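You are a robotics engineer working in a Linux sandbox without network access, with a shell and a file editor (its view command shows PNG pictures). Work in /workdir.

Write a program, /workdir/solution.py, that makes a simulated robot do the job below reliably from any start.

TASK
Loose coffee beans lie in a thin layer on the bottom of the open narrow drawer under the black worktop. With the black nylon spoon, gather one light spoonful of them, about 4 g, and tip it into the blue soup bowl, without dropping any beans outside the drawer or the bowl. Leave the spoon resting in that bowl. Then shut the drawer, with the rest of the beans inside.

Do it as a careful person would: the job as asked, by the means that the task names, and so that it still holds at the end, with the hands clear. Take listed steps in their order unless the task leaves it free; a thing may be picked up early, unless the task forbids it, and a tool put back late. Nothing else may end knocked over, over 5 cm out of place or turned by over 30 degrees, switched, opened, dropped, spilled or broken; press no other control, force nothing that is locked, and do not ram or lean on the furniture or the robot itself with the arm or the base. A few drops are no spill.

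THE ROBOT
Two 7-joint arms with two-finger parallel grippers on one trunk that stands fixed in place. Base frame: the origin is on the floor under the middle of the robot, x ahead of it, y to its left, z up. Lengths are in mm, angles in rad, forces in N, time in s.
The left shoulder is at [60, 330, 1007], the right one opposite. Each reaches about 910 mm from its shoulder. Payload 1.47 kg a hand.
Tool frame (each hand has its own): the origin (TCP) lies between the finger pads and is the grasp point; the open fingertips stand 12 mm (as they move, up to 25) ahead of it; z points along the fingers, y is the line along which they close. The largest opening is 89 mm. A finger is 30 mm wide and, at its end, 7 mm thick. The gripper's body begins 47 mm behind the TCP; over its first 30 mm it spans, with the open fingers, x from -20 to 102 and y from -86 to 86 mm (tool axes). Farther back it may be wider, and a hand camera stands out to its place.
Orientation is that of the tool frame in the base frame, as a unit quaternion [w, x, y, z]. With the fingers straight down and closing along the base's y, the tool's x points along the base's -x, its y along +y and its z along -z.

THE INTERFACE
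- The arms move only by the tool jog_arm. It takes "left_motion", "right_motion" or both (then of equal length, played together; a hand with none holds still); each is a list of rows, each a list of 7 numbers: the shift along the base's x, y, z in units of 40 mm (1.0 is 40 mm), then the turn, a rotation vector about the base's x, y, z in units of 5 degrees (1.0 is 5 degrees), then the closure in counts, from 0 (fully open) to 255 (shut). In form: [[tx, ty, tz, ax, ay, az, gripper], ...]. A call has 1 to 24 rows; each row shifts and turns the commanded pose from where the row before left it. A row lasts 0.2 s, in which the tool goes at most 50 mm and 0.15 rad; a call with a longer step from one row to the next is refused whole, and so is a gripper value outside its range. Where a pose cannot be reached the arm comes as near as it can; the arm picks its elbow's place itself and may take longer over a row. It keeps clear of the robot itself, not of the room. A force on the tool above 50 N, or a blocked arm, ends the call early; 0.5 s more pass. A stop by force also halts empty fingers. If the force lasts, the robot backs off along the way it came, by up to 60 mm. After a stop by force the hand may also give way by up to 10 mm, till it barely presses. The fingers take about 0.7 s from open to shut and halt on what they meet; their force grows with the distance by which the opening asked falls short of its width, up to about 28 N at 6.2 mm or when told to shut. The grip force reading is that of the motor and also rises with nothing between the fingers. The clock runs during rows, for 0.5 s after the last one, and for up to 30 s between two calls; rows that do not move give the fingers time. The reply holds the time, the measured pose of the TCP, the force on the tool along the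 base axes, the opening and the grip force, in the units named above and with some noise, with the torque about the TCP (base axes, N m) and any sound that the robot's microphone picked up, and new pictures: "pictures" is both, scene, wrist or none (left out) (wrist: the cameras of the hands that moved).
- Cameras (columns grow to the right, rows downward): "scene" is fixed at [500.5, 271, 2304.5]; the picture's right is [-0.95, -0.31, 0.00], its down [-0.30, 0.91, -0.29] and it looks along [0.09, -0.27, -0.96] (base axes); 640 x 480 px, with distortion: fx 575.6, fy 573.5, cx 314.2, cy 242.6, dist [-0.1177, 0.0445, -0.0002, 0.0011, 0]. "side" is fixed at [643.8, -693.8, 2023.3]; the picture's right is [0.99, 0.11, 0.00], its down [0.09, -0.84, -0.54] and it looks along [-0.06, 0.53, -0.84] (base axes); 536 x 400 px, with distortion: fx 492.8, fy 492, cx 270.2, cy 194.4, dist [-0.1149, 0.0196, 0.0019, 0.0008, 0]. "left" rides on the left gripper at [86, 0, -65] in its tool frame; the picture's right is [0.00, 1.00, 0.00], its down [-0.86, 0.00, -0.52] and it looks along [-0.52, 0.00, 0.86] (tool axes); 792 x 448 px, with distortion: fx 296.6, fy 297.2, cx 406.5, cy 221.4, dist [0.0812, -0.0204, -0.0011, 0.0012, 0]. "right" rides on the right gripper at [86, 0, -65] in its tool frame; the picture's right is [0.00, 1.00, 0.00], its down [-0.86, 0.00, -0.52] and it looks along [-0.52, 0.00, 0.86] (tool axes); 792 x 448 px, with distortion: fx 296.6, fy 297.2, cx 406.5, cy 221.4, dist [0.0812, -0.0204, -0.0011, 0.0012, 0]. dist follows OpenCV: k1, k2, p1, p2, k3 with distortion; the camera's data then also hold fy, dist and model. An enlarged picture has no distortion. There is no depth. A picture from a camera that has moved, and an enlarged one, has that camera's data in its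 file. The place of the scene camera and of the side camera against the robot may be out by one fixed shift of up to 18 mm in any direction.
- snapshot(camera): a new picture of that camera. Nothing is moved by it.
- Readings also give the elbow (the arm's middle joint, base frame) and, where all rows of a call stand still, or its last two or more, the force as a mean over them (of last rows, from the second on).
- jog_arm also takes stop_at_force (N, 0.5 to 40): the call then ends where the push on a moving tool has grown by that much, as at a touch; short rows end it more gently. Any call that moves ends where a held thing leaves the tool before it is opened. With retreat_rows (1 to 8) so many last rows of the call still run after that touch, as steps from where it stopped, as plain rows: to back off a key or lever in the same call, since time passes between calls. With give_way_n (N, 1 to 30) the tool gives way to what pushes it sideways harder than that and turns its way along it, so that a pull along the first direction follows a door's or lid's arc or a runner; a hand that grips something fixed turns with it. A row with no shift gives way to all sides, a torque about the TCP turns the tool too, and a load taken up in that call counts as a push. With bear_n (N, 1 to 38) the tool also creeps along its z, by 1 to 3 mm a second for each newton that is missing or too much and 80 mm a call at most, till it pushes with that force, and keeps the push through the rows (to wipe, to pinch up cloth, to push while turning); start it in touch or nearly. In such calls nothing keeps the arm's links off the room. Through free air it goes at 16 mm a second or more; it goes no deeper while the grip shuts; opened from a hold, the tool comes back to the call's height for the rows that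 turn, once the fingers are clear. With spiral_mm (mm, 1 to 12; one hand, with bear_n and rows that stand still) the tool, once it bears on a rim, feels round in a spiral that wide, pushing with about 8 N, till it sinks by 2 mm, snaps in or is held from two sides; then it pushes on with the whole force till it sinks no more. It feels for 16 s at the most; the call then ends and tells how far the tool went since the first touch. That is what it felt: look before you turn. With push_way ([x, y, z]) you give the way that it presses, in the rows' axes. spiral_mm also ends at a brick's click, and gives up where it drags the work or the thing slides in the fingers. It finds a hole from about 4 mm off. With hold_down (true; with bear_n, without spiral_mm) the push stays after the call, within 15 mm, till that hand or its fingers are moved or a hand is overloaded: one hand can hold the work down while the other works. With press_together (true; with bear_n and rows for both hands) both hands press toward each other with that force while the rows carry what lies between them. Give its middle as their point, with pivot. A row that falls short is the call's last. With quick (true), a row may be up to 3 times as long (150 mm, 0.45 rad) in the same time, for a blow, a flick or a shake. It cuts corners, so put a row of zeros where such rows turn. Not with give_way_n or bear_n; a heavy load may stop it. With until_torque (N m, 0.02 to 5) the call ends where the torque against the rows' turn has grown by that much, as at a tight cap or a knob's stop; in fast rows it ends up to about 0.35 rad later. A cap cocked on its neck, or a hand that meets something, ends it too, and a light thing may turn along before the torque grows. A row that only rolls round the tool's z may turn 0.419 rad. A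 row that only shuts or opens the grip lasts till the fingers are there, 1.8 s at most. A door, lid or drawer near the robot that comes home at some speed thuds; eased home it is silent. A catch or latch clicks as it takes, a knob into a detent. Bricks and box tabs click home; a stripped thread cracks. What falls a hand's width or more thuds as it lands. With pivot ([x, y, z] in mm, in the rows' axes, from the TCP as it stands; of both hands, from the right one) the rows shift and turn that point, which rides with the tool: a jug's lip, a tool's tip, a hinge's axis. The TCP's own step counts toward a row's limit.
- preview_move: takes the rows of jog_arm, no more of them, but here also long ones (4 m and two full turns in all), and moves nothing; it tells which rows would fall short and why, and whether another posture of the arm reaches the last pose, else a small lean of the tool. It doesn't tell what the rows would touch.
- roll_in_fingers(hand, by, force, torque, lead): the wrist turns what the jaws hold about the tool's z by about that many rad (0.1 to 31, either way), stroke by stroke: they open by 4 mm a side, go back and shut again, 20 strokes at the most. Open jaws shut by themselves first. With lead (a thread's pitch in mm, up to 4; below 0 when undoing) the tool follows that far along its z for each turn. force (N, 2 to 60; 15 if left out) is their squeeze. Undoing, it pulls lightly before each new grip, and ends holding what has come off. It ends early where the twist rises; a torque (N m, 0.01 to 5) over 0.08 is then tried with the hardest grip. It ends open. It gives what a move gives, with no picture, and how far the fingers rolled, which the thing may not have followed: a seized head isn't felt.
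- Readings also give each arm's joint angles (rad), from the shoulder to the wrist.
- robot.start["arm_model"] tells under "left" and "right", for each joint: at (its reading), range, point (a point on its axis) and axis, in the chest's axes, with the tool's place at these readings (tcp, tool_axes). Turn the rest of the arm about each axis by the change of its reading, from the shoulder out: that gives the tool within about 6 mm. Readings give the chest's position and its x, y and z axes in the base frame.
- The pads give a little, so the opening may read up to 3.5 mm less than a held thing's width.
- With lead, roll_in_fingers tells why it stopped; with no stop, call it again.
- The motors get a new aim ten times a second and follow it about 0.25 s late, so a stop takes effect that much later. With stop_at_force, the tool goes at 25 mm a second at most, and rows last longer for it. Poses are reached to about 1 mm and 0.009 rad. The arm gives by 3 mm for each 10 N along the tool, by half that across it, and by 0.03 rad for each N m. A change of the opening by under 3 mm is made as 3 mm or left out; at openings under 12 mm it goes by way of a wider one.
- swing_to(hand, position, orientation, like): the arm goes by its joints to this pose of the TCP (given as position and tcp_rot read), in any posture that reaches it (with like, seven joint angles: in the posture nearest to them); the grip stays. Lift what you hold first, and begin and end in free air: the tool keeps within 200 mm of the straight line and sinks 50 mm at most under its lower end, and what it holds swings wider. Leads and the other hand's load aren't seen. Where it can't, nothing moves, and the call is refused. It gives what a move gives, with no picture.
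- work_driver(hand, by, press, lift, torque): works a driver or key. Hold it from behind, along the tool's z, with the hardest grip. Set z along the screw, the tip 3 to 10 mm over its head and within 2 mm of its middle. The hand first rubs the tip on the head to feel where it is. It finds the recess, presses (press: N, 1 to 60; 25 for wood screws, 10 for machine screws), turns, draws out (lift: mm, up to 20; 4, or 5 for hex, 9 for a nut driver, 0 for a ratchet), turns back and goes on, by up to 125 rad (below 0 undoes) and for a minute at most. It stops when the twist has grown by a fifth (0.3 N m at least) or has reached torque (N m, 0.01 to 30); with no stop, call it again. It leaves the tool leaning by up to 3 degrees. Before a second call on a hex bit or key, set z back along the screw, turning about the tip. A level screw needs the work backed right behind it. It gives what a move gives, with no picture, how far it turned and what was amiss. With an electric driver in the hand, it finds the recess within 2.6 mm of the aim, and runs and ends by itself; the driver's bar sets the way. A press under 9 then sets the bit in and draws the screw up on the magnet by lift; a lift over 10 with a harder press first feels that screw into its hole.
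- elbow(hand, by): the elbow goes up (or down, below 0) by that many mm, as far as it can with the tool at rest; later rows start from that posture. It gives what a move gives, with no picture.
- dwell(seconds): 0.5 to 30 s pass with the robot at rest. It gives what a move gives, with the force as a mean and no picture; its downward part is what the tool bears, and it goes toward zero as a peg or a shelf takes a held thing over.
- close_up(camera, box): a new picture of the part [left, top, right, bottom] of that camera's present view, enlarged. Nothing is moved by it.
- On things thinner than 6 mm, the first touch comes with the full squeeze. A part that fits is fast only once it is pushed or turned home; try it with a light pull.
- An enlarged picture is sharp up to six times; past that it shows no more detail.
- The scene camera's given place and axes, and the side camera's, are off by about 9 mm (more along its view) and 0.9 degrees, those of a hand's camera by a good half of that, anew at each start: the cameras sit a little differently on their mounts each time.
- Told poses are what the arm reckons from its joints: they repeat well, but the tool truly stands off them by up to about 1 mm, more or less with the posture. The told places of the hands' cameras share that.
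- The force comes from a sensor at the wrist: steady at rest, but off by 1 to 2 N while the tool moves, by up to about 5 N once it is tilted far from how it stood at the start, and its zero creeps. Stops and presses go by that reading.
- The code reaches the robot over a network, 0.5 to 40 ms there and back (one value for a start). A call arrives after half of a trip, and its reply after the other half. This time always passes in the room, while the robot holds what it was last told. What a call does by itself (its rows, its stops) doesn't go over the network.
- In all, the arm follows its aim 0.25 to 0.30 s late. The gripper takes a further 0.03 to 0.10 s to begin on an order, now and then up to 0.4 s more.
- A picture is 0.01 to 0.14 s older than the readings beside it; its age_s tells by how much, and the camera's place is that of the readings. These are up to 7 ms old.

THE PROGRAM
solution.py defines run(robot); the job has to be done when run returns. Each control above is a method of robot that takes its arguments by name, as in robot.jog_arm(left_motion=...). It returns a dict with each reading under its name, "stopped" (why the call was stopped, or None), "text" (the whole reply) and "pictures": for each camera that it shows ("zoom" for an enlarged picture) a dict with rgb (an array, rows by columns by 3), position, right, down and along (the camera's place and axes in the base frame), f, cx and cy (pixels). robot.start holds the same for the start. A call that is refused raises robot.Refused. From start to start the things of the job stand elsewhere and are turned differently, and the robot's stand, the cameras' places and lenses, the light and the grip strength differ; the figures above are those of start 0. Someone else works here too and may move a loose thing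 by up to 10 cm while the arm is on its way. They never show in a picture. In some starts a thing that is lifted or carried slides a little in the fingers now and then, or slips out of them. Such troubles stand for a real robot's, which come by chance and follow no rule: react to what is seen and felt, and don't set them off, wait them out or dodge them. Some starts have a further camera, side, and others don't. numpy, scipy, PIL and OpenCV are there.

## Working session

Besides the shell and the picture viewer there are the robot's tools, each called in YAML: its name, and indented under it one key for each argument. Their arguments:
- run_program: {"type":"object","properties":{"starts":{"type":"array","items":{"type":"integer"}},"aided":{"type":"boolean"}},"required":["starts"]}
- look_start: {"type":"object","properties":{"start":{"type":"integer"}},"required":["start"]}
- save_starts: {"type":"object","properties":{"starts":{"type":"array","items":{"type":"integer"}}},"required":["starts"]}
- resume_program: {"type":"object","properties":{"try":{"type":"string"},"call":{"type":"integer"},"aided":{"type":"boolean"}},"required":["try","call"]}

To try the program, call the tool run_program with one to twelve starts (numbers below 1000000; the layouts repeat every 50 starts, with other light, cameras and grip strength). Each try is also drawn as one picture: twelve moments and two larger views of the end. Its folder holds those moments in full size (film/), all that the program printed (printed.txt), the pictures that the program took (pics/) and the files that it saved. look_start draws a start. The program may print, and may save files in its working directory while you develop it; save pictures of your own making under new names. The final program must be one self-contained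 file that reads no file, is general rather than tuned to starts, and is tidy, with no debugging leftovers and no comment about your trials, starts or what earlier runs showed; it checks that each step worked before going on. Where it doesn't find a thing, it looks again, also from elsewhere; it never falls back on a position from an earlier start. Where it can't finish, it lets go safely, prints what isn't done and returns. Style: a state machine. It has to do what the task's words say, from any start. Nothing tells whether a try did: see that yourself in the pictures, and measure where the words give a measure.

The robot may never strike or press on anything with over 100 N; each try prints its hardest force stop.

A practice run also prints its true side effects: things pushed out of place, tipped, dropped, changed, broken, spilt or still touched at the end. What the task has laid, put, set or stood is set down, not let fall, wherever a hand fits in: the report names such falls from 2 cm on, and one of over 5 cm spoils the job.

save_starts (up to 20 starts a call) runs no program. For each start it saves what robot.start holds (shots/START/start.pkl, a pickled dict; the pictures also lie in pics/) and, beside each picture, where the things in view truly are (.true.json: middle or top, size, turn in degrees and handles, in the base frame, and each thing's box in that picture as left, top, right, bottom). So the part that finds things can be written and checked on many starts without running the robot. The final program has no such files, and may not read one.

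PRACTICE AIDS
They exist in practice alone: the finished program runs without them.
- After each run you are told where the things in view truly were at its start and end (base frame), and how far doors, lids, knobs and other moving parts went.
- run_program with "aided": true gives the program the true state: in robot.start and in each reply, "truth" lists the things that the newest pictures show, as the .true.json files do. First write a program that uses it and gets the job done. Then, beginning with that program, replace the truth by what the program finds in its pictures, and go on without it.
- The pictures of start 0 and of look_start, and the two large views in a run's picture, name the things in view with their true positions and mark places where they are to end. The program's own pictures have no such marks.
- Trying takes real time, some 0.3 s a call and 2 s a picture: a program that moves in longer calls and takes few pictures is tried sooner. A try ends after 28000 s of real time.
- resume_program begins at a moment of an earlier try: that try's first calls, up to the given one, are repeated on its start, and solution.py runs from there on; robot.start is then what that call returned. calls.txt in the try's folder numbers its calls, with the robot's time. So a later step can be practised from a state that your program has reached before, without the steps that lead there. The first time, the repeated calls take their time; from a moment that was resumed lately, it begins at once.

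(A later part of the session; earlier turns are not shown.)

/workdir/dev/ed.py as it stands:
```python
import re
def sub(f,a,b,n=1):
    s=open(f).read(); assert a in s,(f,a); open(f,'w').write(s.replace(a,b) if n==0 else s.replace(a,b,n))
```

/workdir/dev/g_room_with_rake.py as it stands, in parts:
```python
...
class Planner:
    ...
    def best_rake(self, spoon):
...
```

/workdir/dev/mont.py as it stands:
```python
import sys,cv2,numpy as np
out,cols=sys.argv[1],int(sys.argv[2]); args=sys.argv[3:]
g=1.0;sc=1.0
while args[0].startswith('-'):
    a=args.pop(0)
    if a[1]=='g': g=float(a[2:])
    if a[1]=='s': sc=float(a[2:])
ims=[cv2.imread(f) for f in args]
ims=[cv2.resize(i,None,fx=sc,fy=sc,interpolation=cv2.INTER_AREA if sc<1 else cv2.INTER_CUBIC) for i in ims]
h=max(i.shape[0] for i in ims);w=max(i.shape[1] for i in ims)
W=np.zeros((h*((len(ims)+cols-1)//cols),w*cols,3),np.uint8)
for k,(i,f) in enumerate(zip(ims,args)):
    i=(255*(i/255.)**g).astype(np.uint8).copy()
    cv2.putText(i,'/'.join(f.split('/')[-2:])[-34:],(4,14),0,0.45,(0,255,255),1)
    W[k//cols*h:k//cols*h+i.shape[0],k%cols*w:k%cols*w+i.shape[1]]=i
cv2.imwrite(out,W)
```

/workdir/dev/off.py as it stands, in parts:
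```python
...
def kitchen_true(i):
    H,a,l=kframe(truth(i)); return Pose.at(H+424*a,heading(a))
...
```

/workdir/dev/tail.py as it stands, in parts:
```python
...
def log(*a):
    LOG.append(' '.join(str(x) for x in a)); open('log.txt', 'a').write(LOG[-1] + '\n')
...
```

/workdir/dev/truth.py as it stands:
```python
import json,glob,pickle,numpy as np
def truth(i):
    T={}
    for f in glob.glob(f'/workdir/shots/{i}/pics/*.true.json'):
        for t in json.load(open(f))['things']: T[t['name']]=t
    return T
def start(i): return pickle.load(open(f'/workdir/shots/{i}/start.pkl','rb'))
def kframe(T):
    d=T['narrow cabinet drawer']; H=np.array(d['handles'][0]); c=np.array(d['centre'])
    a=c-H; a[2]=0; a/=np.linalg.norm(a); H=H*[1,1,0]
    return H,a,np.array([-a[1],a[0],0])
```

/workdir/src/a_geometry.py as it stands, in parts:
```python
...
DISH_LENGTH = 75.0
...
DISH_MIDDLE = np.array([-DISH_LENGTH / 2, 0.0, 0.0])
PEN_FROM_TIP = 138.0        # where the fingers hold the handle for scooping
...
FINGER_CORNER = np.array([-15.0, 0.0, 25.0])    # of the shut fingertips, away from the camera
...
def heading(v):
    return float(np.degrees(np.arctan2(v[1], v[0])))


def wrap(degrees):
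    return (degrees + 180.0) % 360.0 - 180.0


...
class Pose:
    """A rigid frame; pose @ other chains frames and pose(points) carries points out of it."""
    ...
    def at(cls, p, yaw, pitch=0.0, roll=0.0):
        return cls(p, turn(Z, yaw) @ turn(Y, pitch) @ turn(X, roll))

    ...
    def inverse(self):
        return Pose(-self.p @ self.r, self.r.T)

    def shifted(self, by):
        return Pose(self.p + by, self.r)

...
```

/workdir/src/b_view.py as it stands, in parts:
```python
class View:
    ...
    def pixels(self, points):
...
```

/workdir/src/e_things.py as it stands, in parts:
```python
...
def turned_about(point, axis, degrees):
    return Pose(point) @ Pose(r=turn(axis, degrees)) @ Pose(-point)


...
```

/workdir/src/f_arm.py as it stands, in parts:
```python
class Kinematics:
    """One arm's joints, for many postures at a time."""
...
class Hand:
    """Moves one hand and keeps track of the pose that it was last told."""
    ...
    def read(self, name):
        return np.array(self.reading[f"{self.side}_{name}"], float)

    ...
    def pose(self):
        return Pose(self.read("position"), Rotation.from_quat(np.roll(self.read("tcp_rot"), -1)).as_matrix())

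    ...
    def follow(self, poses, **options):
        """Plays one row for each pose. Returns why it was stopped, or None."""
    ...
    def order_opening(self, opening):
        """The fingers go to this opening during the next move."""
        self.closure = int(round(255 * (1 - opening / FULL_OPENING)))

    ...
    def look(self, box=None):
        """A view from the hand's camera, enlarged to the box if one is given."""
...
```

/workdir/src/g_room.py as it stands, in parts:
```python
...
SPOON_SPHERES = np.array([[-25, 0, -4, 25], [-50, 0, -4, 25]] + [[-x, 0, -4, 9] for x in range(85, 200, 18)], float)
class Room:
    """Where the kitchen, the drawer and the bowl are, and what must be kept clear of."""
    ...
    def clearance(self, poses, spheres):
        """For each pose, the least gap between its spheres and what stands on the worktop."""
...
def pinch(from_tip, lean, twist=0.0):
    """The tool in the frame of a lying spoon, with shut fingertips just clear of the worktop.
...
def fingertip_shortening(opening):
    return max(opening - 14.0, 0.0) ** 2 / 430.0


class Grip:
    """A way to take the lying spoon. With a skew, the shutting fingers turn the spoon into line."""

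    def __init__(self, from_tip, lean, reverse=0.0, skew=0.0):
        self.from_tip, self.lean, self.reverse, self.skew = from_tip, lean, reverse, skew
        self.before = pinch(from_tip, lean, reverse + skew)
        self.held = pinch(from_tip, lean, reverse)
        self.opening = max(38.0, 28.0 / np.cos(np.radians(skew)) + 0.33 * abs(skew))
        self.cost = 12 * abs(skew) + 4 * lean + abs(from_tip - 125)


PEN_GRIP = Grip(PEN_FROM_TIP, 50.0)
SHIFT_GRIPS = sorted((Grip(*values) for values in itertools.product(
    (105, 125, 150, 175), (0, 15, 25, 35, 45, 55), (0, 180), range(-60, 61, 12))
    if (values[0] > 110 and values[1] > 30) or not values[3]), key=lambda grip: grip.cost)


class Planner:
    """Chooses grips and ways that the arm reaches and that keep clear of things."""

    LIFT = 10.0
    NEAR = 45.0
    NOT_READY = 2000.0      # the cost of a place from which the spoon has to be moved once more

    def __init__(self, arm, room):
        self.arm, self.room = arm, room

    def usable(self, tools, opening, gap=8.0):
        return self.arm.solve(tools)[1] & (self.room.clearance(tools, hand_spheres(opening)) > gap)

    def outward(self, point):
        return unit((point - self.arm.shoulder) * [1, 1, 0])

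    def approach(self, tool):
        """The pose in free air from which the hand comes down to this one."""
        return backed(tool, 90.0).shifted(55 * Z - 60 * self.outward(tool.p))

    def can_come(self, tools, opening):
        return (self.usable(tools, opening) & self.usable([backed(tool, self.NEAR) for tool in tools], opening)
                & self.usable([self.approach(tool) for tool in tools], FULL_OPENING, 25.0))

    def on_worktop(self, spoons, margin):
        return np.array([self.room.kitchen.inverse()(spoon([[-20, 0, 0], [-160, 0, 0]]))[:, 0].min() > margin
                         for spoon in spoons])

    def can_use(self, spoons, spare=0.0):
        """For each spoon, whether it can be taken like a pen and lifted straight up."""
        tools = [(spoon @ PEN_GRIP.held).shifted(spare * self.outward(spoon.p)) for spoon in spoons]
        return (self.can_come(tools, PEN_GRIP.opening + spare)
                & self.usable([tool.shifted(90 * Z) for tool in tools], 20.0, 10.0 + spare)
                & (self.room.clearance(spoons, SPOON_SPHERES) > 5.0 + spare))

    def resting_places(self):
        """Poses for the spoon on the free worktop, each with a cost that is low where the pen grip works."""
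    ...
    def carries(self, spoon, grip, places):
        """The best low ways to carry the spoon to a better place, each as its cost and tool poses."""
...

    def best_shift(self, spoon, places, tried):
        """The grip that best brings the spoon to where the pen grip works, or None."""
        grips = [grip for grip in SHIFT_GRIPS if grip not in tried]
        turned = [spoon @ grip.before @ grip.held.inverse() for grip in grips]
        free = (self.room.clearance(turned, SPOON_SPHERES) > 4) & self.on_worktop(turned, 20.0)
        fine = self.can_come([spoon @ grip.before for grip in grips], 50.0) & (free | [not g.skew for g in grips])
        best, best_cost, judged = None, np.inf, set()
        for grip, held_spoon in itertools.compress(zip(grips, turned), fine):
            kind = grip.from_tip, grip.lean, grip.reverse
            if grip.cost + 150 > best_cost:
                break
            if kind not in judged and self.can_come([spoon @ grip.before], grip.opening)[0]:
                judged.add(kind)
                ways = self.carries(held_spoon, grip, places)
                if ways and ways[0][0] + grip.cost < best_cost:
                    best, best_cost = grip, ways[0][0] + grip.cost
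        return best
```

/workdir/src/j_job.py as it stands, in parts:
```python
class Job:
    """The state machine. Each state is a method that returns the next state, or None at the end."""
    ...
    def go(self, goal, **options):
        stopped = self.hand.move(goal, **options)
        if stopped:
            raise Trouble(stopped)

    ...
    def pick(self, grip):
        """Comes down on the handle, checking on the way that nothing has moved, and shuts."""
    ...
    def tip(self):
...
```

View /tmp/m.png

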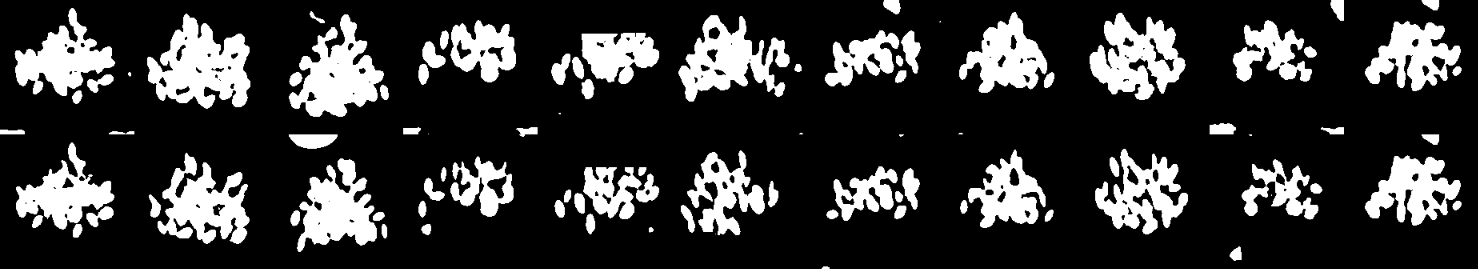

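```bash
cd /workdir && diff src/g_room.py dev/g_room_with_rake.py | grep '^>' | cut -c3-; cat dev/t5.py
```

```text
                         [388, 256, 640, 90, 42, 1010],
    lowest_corner = [-np.interp(lean, [0, 15, 30, 45], [15, 12, 4, 0]), 0, 0.8 - SPOON_HEIGHT]
        self.skew = skew
        self.opening = 38.0 + 0.45 * abs(skew)
class Rake:
    """A way to swing the lying spoon's handle round its dish with shut fingertips."""

    opening = 0.0
    SLACK = 4.0     # the part of the arc before the fingertips meet the handle

    def __init__(self, angle, lean, twist):
        self.angle = angle
        self.before = pinch(168.0, lean, twist).shifted(np.sign(angle) * 24 * Y)
        self.cost = 350 + 3 * abs(angle)

    def stroke(self, spoon):
        """The tool's poses along the arc, and the spoon's."""
        tool = spoon @ self.before
        angles = np.linspace(0, self.angle + np.sign(self.angle) * self.SLACK, 25)
        spoons = [spoon @ turned_about(DISH_MIDDLE, Z, angle) for angle in angles]
        return [Pose(tool.p + turned(self.before(FINGER_CORNER)) - tool(FINGER_CORNER), tool.r)
                for turned in spoons], spoons


PEN_FROM_TIP = 138.0
    (105, 125, 150, 175), (0, 15, 25, 35, 45, 55), (0, 180), (0, -14, 14, -28, 28))
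    if values[0] > 110 or not values[3]), key=lambda grip: grip.cost)
        """Poses for the spoon on the free worktop, each with a cost that is 0 where the pen grip works."""
        places = grid(range(60, 300, 50), range(180, 700, 70), range(-180, 180, 20)).reshape(-1, 3)
        spoons = np.array([self.room.kitchen @ Pose.at([x, y, WORKTOP_Z + SPOON_HEIGHT], yaw) @ Pose(-DISH_MIDDLE)
                           for x, y, yaw in places])
        free = (self.room.clearance(spoons, SPOON_SPHERES) > 35) & self.on_worktop(spoons, 35.0)
        places, spoons = places[free], spoons[free]
        ready = self.can_use(spoons) & self.can_use(spoons, 20.0)
        apart = places[:, None] - places[ready]
        rest = 10 * np.linalg.norm(apart[..., :2], axis=2) + 3 * np.abs(wrap(apart[..., 2]))
        far = np.array([np.linalg.norm(spoon(-X * SPOON_LENGTH) - self.arm.shoulder) for spoon in spoons])
        return spoons, np.where(ready, 0, self.NOT_READY + rest.min(1, initial=1e4) + 10 * np.maximum(far - 780, 0))
        askew = np.array([abs(wrap(goal.yaw - heading(self.outward(goal.p)))) for goal in goals])
        fine = self.usable([goal @ grip.held for goal in spoons], 40.0, 20.0) & ((costs == 0) | (lengths > 30))
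        costs = costs + 0.7 * lengths + askew
    def best_rake(self, spoon):
        twist = heading(self.outward(spoon(-X * SPOON_LENGTH / 2))) - spoon.yaw
        angles = sorted(range(-130, 131, 20), key=abs)[2:]
        ready = np.all([self.can_use([spoon @ turned_about(DISH_MIDDLE, Z, angle + slack) for angle in angles], 10.0)
                        for slack in (-10, 10)], 0)
        least = min(self.room.clearance([spoon], SPOON_SPHERES)[0] - 3, 12.0)
        for angle, aside in itertools.product(np.array(angles)[ready][:3], (0, -30, 30)):
            rake = Rake(angle, 45.0, twist + aside)
            tools, spoons = rake.stroke(spoon)
            if (self.room.clearance(spoons, SPOON_SPHERES).min() > least and self.on_worktop(spoons, 20.0).all()
                    and self.can_come(tools[::4], 10.0).all()):
                return rake
        return None

        """The grip or rake that best brings the spoon to where the pen grip works, or None."""
        best = self.best_rake(spoon)
        best_cost = best.cost + 500 * sum(isinstance(way, Rake) for way in tried) if best else np.inf
        for count, k in enumerate(np.flatnonzero(fine)[:12]):
            if grips[k].cost > best_cost or (count >= 3 and best_cost < self.NOT_READY):
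            ways = self.carries(turned[k], grips[k], places)
            if ways and ways[0][0] + grips[k].cost < best_cost:
                best, best_cost = grips[k], ways[0][0] + grips[k].cost
exec(open('dev/off.py').read())
def solve(i,S=None,bowl=None):
    K=kitchen_true(i); T=truth(i); st=start(i); arm=Kinematics(st,'left'); room=Room(K,-370); room.bowl=np.array(T['soup bowl']['centre'])*[1,1,0]+[0,0,971] if bowl is None else bowl
    sp=T['nylon spoon']; S=S or Pose.at(sp['centre'],sp['yaw']+90)@Pose([100,0,4]); P=Planner(arm,room)
    t=time.time(); places=P.resting_places(); out='%d places %d/%d'%(i,(places[1]==0).sum(),len(places[0]))
    for n in range(4):
        if P.can_use([S])[0]: out+=' PEN'; break
        g=P.best_shift(S,places,[])
        if g is None: out+=' NONE'; break
        c,way=P.carries(S@g.before@g.held.inverse(),g,places)[0]
        S=(way[-1]@g.held.inverse()).shifted(-10*Z); k=K.inverse()@S@Pose([-100,0,0])
        out+=' | grip %d lean %d rev %d skew %d -> (%d %d %d) c%d'%(g.from_tip,round(np.degrees(np.arccos(-g.held.r[2,2]))),g.held.r[0,0]<0,g.skew,k.p[0],k.p[1],k.yaw,c)
    return out+' %.1fs'%(time.time()-t)
if __name__=='__main__':
    for i in range(20): print(solve(i))
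```

```bash
cd /workdir && cat > dev/x3.py <<'E'
def _shut(self):
    o0=self.opening; base=self.aim.shifted((-fingertip_shortening(o0)*-self.aim.r[2,2]-0.6)*Z)
    for o in list(np.arange(o0-5,13,-5))+[0]:
        self.order_opening(o); p=base.shifted((fingertip_shortening(o0)-fingertip_shortening(o))*-base.r[2,2]*Z)
        self.follow([p,p]); log('step %.0f'%o,self.opening,self.read('contact_force'),'dz %.1f'%(self.pose.p-p.p)[2]); self.look([256,230,556,448])
Hand.shut_gently=_shut
def _shift(self):
    self.travel=lambda g:self.go(g)
    self.pick(Grip(125,55,0,48))
Job.shift_spoon=_shift
E
python3 dev/build.py dev/x3.py runs/016_start4 8 shift_spoon
```

```text
resume at call 43
1269 lines
```

resume_program:
  try: "016_start4"
  call: 43
  aided: true

```text
start 4: the program ran to its end; ended at 105 s after 28 calls; force stops 0; side effects: none; picture: runs/019_start4/film.png
truly, at the start (base frame, mm): nylon spoon middle [890.0, 166.0, 919.0], turned 113.0 degrees; narrow cabinet drawer middle [503.0, -200.0, 767.0], slid to 420.0 (shut 0.0, open 430.0); soup bowl middle [801.0, -47.0, 943.0], turned -1.0 degrees
truly, at the end (base frame, mm): nylon spoon middle [846.0, 327.0, 919.0], turned 178.0 degrees; narrow cabinet drawer middle [503.0, -200.0, 767.0], slid to 420.0 (shut 0.0, open 430.0); soup bowl middle [801.0, -47.0, 943.0], turned -1.0 degrees; dishwasher cycle button middle [708.0, 53.0, 812.0], slid to -0.0 (shut 0.0, open 2.0)
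truly, parts that move: narrow cabinet drawer slides from 0 (shut) to 430 (open) mm: 420 at the start, 420 to 420 on the way, 420 at the end; dishwasher cycle button slides from 0 (shut) to 2 (open) mm: -0 at the start, -0 to -0 on the way, -0 at the end; dishwasher dry button slides from 0 (shut) to 2 (open) mm: -0 at the start, -0 to -0 on the way, -0 at the end; dishwasher start button slides from 0 (shut) to 2 (open) mm: -0 at the start, -0 to -0 on the way, -0 at the end; front left burner knob turns from 0 (shut) to 200 (open) degrees: 0 at the start, 0 to 0 on the way, 0 at the end; sign slider slides from 0 (shut) to 88 (open) mm: -0 at the start, -0 to -0 on the way, -0 at the end; dishwasher upper rack slides from 0 (shut) to 430 (open) mm: 0 at the start, 0 to 0 on the way, 0 at the end; foil box lid turns from 0 (shut) to 130 (open) degrees: 58 at the start, 58 to 58 on the way, 58 at the end
shift t=105 wall=65
```

```bash
cd /workdir && R=$(ls -d runs/* | tail -1); sed 's/the force on.*got//' $R/log.txt | cut -c1-130;  python3 dev/mont.py /tmp/m.png 4 -g0.6 -s0.48 $R/0[3-9]*.png $R/1*.png
```

```text
STATE shift_spoon t=80 wall=0
  pic 01_shift_spoon ([819.0, 319.0, 919.0], 248.0, 0, [915.0, 923.0])
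  fit 0.87 0.88 [781.5 226.3 923. ] -111.4
  bowl None
  pic 02_shift_spoon ([819.0, 319.0, 919.0], 248.0, 0, [915.0, 923.0])
  fit 0.84 0.95 [781.9 226.2 923. ] -111.4
  bowl None
  follow: stopped in row 13 (left hand):  [] err [ 0.3 -0.4  4.5] F [-0.5  0.2  1.7] open 58.0
step 53 52.9 [-0.5  0.   0.8] dz 0.1
  pic 03_shift_spoon ([819.0, 319.0, 919.0], 248.0, 0, [915.0, 923.0])
step 48 48.1 [-0.5 -0.3  1.8] dz -0.1
  pic 04_shift_spoon ([819.0, 319.0, 919.0], 248.0, 0, [915.0, 923.0])
step 43 42.8 [-0.1 -0.1  1.8] dz -0.1
  pic 05_shift_spoon ([819.0, 319.0, 919.0], 248.0, 0, [915.0, 923.0])
step 38 38.0 [-0.1 -0.1  2. ] dz -0.2
  pic 06_shift_spoon ([818.0, 318.0, 919.0], 249.0, 0, [915.0, 923.0])
step 33 33.1 [ 0.1 -0.3  1.7] dz -0.3
  pic 07_shift_spoon ([817.0, 318.0, 919.0], 249.0, 0, [915.0, 923.0])
step 28 28.1 [0.  0.  1.5] dz -0.3
  pic 08_shift_spoon ([815.0, 317.0, 919.0], 250.0, 0, [915.0, 923.0])
step 23 23.7 [ 0.3 -0.8  2.6] dz 0.5
  pic 09_shift_spoon ([818.0, 316.0, 919.0], 254.0, 0, [915.0, 923.0])
  follow: stopped in row 2 (left hand): the held thing left the tool; the commanded pose is now the measured one [] err [-0.5  0.5
step 18 18.4 [-0.1 -0.3  2.6] dz 1.3
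  pic 10_shift_spoon ([822.0, 316.0, 919.0], 262.0, 0, [915.0, 923.0])
step 0 0.0 [-2.3 -0.9  7.3] dz 4.3
  pic 11_shift_spoon ([831.0, 319.0, 919.0], 269.0, 0, [915.0, 923.0])
```

View /tmp/m.png

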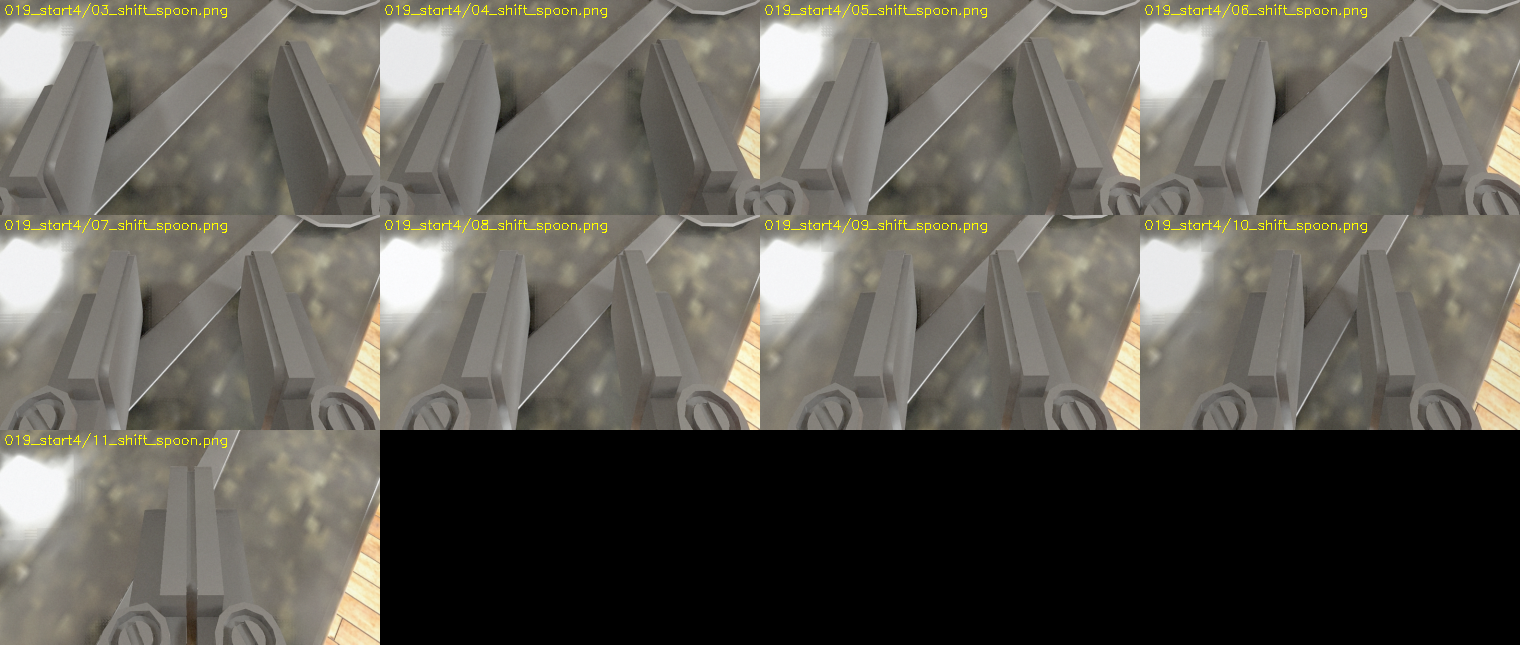

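```bash
cd /workdir && cat > /tmp/a.py <<'E'
exec(open('dev/ed.py').read())
f='src/g_room.py'
s=open(f).read()
i=s.index('class Grip'); j=s.index('class Planner')
s=s[:i]+'''class Grip:
    """A way to take the lying spoon. With a skew, the shutting fingers turn the spoon into line."""

    opening = 38.0

    def __init__(self, from_tip, lean, reverse=0.0, skew=0.0):
        self.from_tip, self.lean, self.reverse, self.skew = from_tip, lean, reverse, skew
        self.before = pinch(from_tip, lean, reverse + skew)
        self.held = pinch(from_tip, lean, reverse)
        self.cost = 12 * abs(skew) + 4 * lean + abs(from_tip - 125)


class Rake:
    """A way to swing the lying spoon's handle round its dish with shut fingertips."""

    opening = 0.0
    SLACK = 4.0     # the part of the arc before the fingertips meet the handle

    def __init__(self, angle, from_tip, twist):
        self.angle = angle
        self.before = pinch(from_tip, 48.0, twist).shifted(np.sign(angle) * 24 * Y)

    def stroke(self, spoon):
        """The tool's poses along the arc, and the spoon's."""
        tool = spoon @ self.before
        angles = np.linspace(0, self.angle + np.sign(self.angle) * self.SLACK, 25)
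        spoons = [spoon @ turned_about(DISH_MIDDLE, Z, angle) for angle in angles]
        return [tool.shifted(turned(self.before(FINGER_CORNER)) - tool(FINGER_CORNER)) for turned in spoons], spoons


PEN_GRIPS = [Grip(PEN_FROM_TIP - nearer, 50.0) for nearer in range(0, 21, 4)]
SHIFT_GRIPS = sorted((Grip(*values) for values in itertools.product(
    (105, 125, 150, 175), (0, 15, 25, 35, 45, 55), (0, 180), (0, -14, 14))), key=lambda grip: grip.cost)


'''+s[j:]
s=s.replace('''        self.arm, self.room = arm, room

''','''        self.arm, self.room = arm, room
        self.pen = PEN_GRIPS[0]

    def choose_pen(self, view):
        """Takes the longest pen grip in which this hand camera still sees a heap on the dish's tip."""
        in_sight = (grip for grip in PEN_GRIPS if view.pixels((view.tool @ grip.held.inverse())(28 * X))[1] > 0)
        self.pen = next(in_sight, PEN_GRIPS[-1])

''',1).replace('PEN_GRIP.','self.pen.')
s=s.replace('''    def best_shift(self, spoon, places, tried):
        """The grip that best brings the spoon to where the pen grip works, or None."""
''','''    def best_rake(self, spoon):
        """The rake that makes the spoon point most nearly away from the shoulder, or None."""
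        twist = wrap(heading(self.outward(spoon(DISH_MIDDLE))) - spoon.yaw)
        angles = [whole - np.sign(whole) * rest for rest in (0, 20, 40, -25, 60)
                  for whole in (twist, twist - np.sign(twist) * 360) if 30 < abs(whole) - rest < 200]
        least = min(self.room.clearance([spoon], SPOON_SPHERES)[0] - 5, 12.0)
        for angle, from_tip, aside in itertools.product(angles, (168, 135), (0, -30, 30)):
            rake = Rake(angle, from_tip, twist + aside)
            tools, spoons = rake.stroke(spoon)
            if (self.room.clearance(spoons, SPOON_SPHERES).min() > least and self.on_worktop(spoons, 10.0).all()
                    and self.can_come(tools[::4], 10.0).all()):
                return rake
        return None

    def best_shift(self, spoon, places, tried):
        """The grip or rake that best brings the spoon to where the pen grip works, or None."""
''')
s=s.replace('''self.can_come([spoon @ grip.before for grip in grips], 50.0)''','''self.can_come([spoon @ grip.before for grip in grips], Grip.opening)''')
s=s.replace('''if kind not in judged and self.can_come([spoon @ grip.before], grip.opening)[0]:''','if kind not in judged:')
s=s.replace('''ways[0][0] + grip.cost
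        return best
''','''ways[0][0] + grip.cost
        return best if best_cost < self.NOT_READY else self.best_rake(spoon) or best
''')
open(f,'w').write(s)
E
python3 /tmp/a.py
echo "PEN_GRIP=PEN_GRIPS[0]" >> dev/off.py
cat > dev/t5.py <<'E'
exec(open('dev/off.py').read())
def true_spoon(i):
    sp=truth(i)['nylon spoon']; return Pose.at(sp['centre'],sp['yaw']+90)@Pose([100,0,4])
def setup(i):
    K=kitchen_true(i); T=truth(i); st=start(i); arm=Kinematics(st,'left'); room=Room(K,-370); room.bowl=np.array(T['soup bowl']['centre'])*[1,1,0]+[0,0,971]
    P=Planner(arm,room); return P,P.resting_places()
def solve(P,places,S):
    K=P.room.kitchen; t=time.time(); at=lambda S:'(%d %d %d)'%(*(K.inverse()@S)([-100,0,0])[:2],(K.inverse()@S).yaw); out=at(S)
    for n in range(5):
        if P.can_use([S])[0]: out+=' PEN'; break
        g=P.best_shift(S,places,[])
        if g is None: out+=' NONE'; break
        if isinstance(g,Rake): S=S@turned_about(DISH_MIDDLE,Z,g.angle); out+=' |rake %d '%g.angle+at(S); continue
        c,way=P.carries(S@g.before@g.held.inverse(),g,places)[0]
        S=(way[-1]@g.held.inverse()).shifted(-10*Z)
        out+=' |%d %d %d %d '%(g.from_tip,g.lean,g.reverse,g.skew)+at(S)
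    return out+' %.1fs'%(time.time()-t)
if __name__=='__main__':
    if len(sys.argv)==1:
        for i in range(20):
            P,pl=setup(i); K=P.room.kitchen.inverse(); print(i,'sh',K(P.arm.shoulder)[:2].round(),'bowl',K(P.room.bowl)[:2].round(),solve(P,pl,true_spoon(i)))
    else:
        rng=np.random.default_rng(int(sys.argv[1])); n=bad=0; steps=Counter()
        for i in range(int(sys.argv[1])%2,20,2):
            P,pl=setup(i); K=P.room.kitchen
            for j in range(20):
                m=(kitchen_true(j).inverse()@true_spoon(j))([-100,0,0]); S=K@Pose.at(m+[*rng.uniform(-15,15,2),0],rng.uniform(-180,180))@Pose([100,0,0])
                if P.room.clearance([S],SPOON_SPHERES)[0]<12 or not P.on_worktop([S],15)[0] or np.linalg.norm((K(m)-P.arm.shoulder)[:2])>860: continue
                r=solve(P,pl,S); n+=1; steps[r.count('|'),'rake' in r]+=1
                if 'PEN' not in r: bad+=1; print(i,round(np.linalg.norm((K(m)-P.arm.shoulder)[:2])),r[:120])
        print(bad,n,sorted(steps.items()))
E
python3 dev/t5.py; (OMP_NUM_THREADS=1 python3 dev/t5.py 0 > /tmp/o0 & OMP_NUM_THREADS=1 python3 dev/t5.py 1 > /tmp/o1; wait); cat /tmp/o0 /tmp/o1
```

```text
0 sh [-534.  533.] bowl [ 75. -65.] (238 226 101) |125 55 180 14 (69 410 74) PEN 1.0s
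1 sh [-549.  485.] bowl [100. 228.] (144 536 170) |125 15 180 0 (99 550 45) PEN 0.6s
2 sh [-543.  535.] bowl [141.   2.] (233 352 170) |105 25 180 0 (100 409 -90) PEN 2.4s
3 sh [-551.  473.] bowl [166. 149.] (231 496 -51) PEN 0.0s
4 sh [-708.  476.] bowl [ 72. 186.] (135 408 -150) |125 55 180 0 (70 480 -119) |125 55 180 0 (50 620 -105) |125 55 180 0 (49 690 -105) |125 55 180 0 (50 620 -105) |125 55 180 0 (50 690 -105) 5.6s
5 sh [-360.  413.] bowl [ 86. -67.] (112 299 51) PEN 0.0s
6 sh [-538.  454.] bowl [119. -57.] (173 307 43) PEN 0.0s
7 sh [-533.  507.] bowl [189.  -0.] (201 498 -86) |105 45 0 14 (200 480 0) PEN 0.8s
8 sh [-627.  333.] bowl [183.  35.] (42 307 82) |125 0 0 0 (70 340 75) PEN 0.7s
9 sh [-603.  495.] bowl [ 81. 111.] (77 349 40) PEN 0.0s
10 sh [-573.  526.] bowl [ 59. -42.] (128 498 -67) PEN 0.0s
11 sh [-553.  468.] bowl [ 88. -61.] (69 251 -84) PEN 0.0s
12 sh [-513.  523.] bowl [202. 121.] (291 428 -106) |rake 95 (212 380 -11) PEN 0.2s
13 sh [-371.  422.] bowl [ 65. -77.] (293 468 89) |125 0 0 0 (200 480 15) PEN 0.6s
14 sh [-572.  459.] bowl [186. 126.] (191 449 -86) |rake 81 (132 392 -5) PEN 0.2s
15 sh [-500.  612.] bowl [122.  72.] (329 404 -25) PEN 0.0s
16 sh [-505.  519.] bowl [168.  98.] (257 469 132) |105 25 180 0 (150 480 75) PEN 1.0s
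17 sh [-567.  473.] bowl [126.  -8.] (183 259 -176) |105 25 180 0 (50 270 -90) PEN 1.9s
18 sh [-367.  417.] bowl [127. 196.] (164 528 -117) |125 0 0 0 (149 550 0) PEN 0.5s
19 sh [-530.  523.] bowl [112.  51.] (102 193 -119) |125 25 180 -14 (69 270 -90) PEN 0.6s
4 855 (146 529 -92) NONE 1.2s
4 837 (114 493 -151) |105 45 180 0 (70 480 -119) |125 55 180 0 (50 620 -105) |125 55 180 0 (49 690 -105) |125 55 180 0 (50 620
2 131 [((0, False), 50), ((1, False), 68), ((1, True), 12), ((5, False), 1)]
11 845 (298 417 110) NONE 1.5s
15 855 (335 418 94) NONE 1.2s
2 161 [((0, False), 76), ((1, False), 75), ((1, True), 10)]
```

```bash
cd /workdir && cat > /tmp/a.py <<'E'
exec(open('dev/ed.py').read())
f='src/g_room.py'
s=open(f).read()
i=s.index('class Rake'); j=s.index('PEN_GRIPS = ')
s=s[:i]+'''class Rake:
    """A way to push one end of the lying spoon round the other with shut fingertips."""

    opening = 0.0
    SLACK = 4.0     # the part of the arc before the fingertips meet the spoon

    def __init__(self, angle, from_tip, twist):
        self.angle = angle
        self.pivot, beside = (DISH_MIDDLE, 24) if from_tip > DISH_LENGTH else (-165 * X, -44)
        self.before = pinch(from_tip, 52.0, twist).shifted(np.sign(angle) * beside * Y)

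    def stroke(self, spoon):
        """The tool's poses along the arc, and the spoon's."""
        tool = spoon @ self.before
        angles = np.linspace(0, self.angle + np.sign(self.angle) * self.SLACK, 25)
        spoons = [spoon @ turned_about(self.pivot, Z, angle) for angle in angles]
        return [tool.shifted(turned(self.before(FINGER_CORNER)) - tool(FINGER_CORNER)) for turned in spoons], spoons


'''+s[j:]
i=s.index('    def best_rake'); j=s.index('    def best_shift')
s=s[:i]+'''    def best_rake(self, spoon):
        """The rake that makes the spoon point most nearly away from the shoulder, or None."""
        twist = wrap(heading(self.outward(spoon(DISH_MIDDLE))) - spoon.yaw)
        angles = [whole - np.sign(whole) * rest for rest in np.arange(0, min(abs(twist) - 25, 101), 20)
                  for whole in (twist, twist - np.sign(twist) * 360) if abs(whole) - rest < 200]
        least = min(self.room.clearance([spoon], SPOON_SPHERES)[0] - 5, 12.0)
        for angle, from_tip, aside in itertools.product(angles, (168, 140, 40), (0, -30, 30)):
            rake = Rake(angle, from_tip, twist + aside)
            tools, spoons = rake.stroke(spoon)
            if (self.room.clearance(spoons, SPOON_SPHERES).min() > least and self.on_worktop(spoons, 10.0).all()
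                    and self.can_come(tools[::6], 10.0).all()):
                return rake
        return None

'''+s[j:]
open(f,'w').write(s)
sub('dev/t5.py',"turned_about(DISH_MIDDLE,Z,g.angle); out+=' |rake %d '%g.angle","turned_about(g.pivot,Z,g.angle); out+=' |rake %d/%d '%(g.angle,g.pivot[0])")
E
python3 /tmp/a.py; python3 dev/t5.py | grep rake; (OMP_NUM_THREADS=1 python3 dev/t5.py 0 > /tmp/o0 & OMP_NUM_THREADS=1 python3 dev/t5.py 1 > /tmp/o1; wait); cat /tmp/o0 /tmp/o1
```

```text
4 sh [-708.  476.] bowl [ 72. 186.] (135 408 -150) |rake 83/-37 (57 434 -67) |125 45 0 0 (100 410 -45) PEN 2.3s
12 sh [-513.  523.] bowl [202. 121.] (291 428 -106) |rake 95/-37 (212 380 -11) PEN 0.2s
14 sh [-572.  459.] bowl [186. 126.] (191 449 -86) |rake 81/-37 (132 392 -5) PEN 0.2s
0 131 [((0, False), 49), ((1, False), 68), ((1, True), 13), ((2, True), 1)]
0 161 [((0, False), 74), ((1, False), 75), ((1, True), 12)]
```

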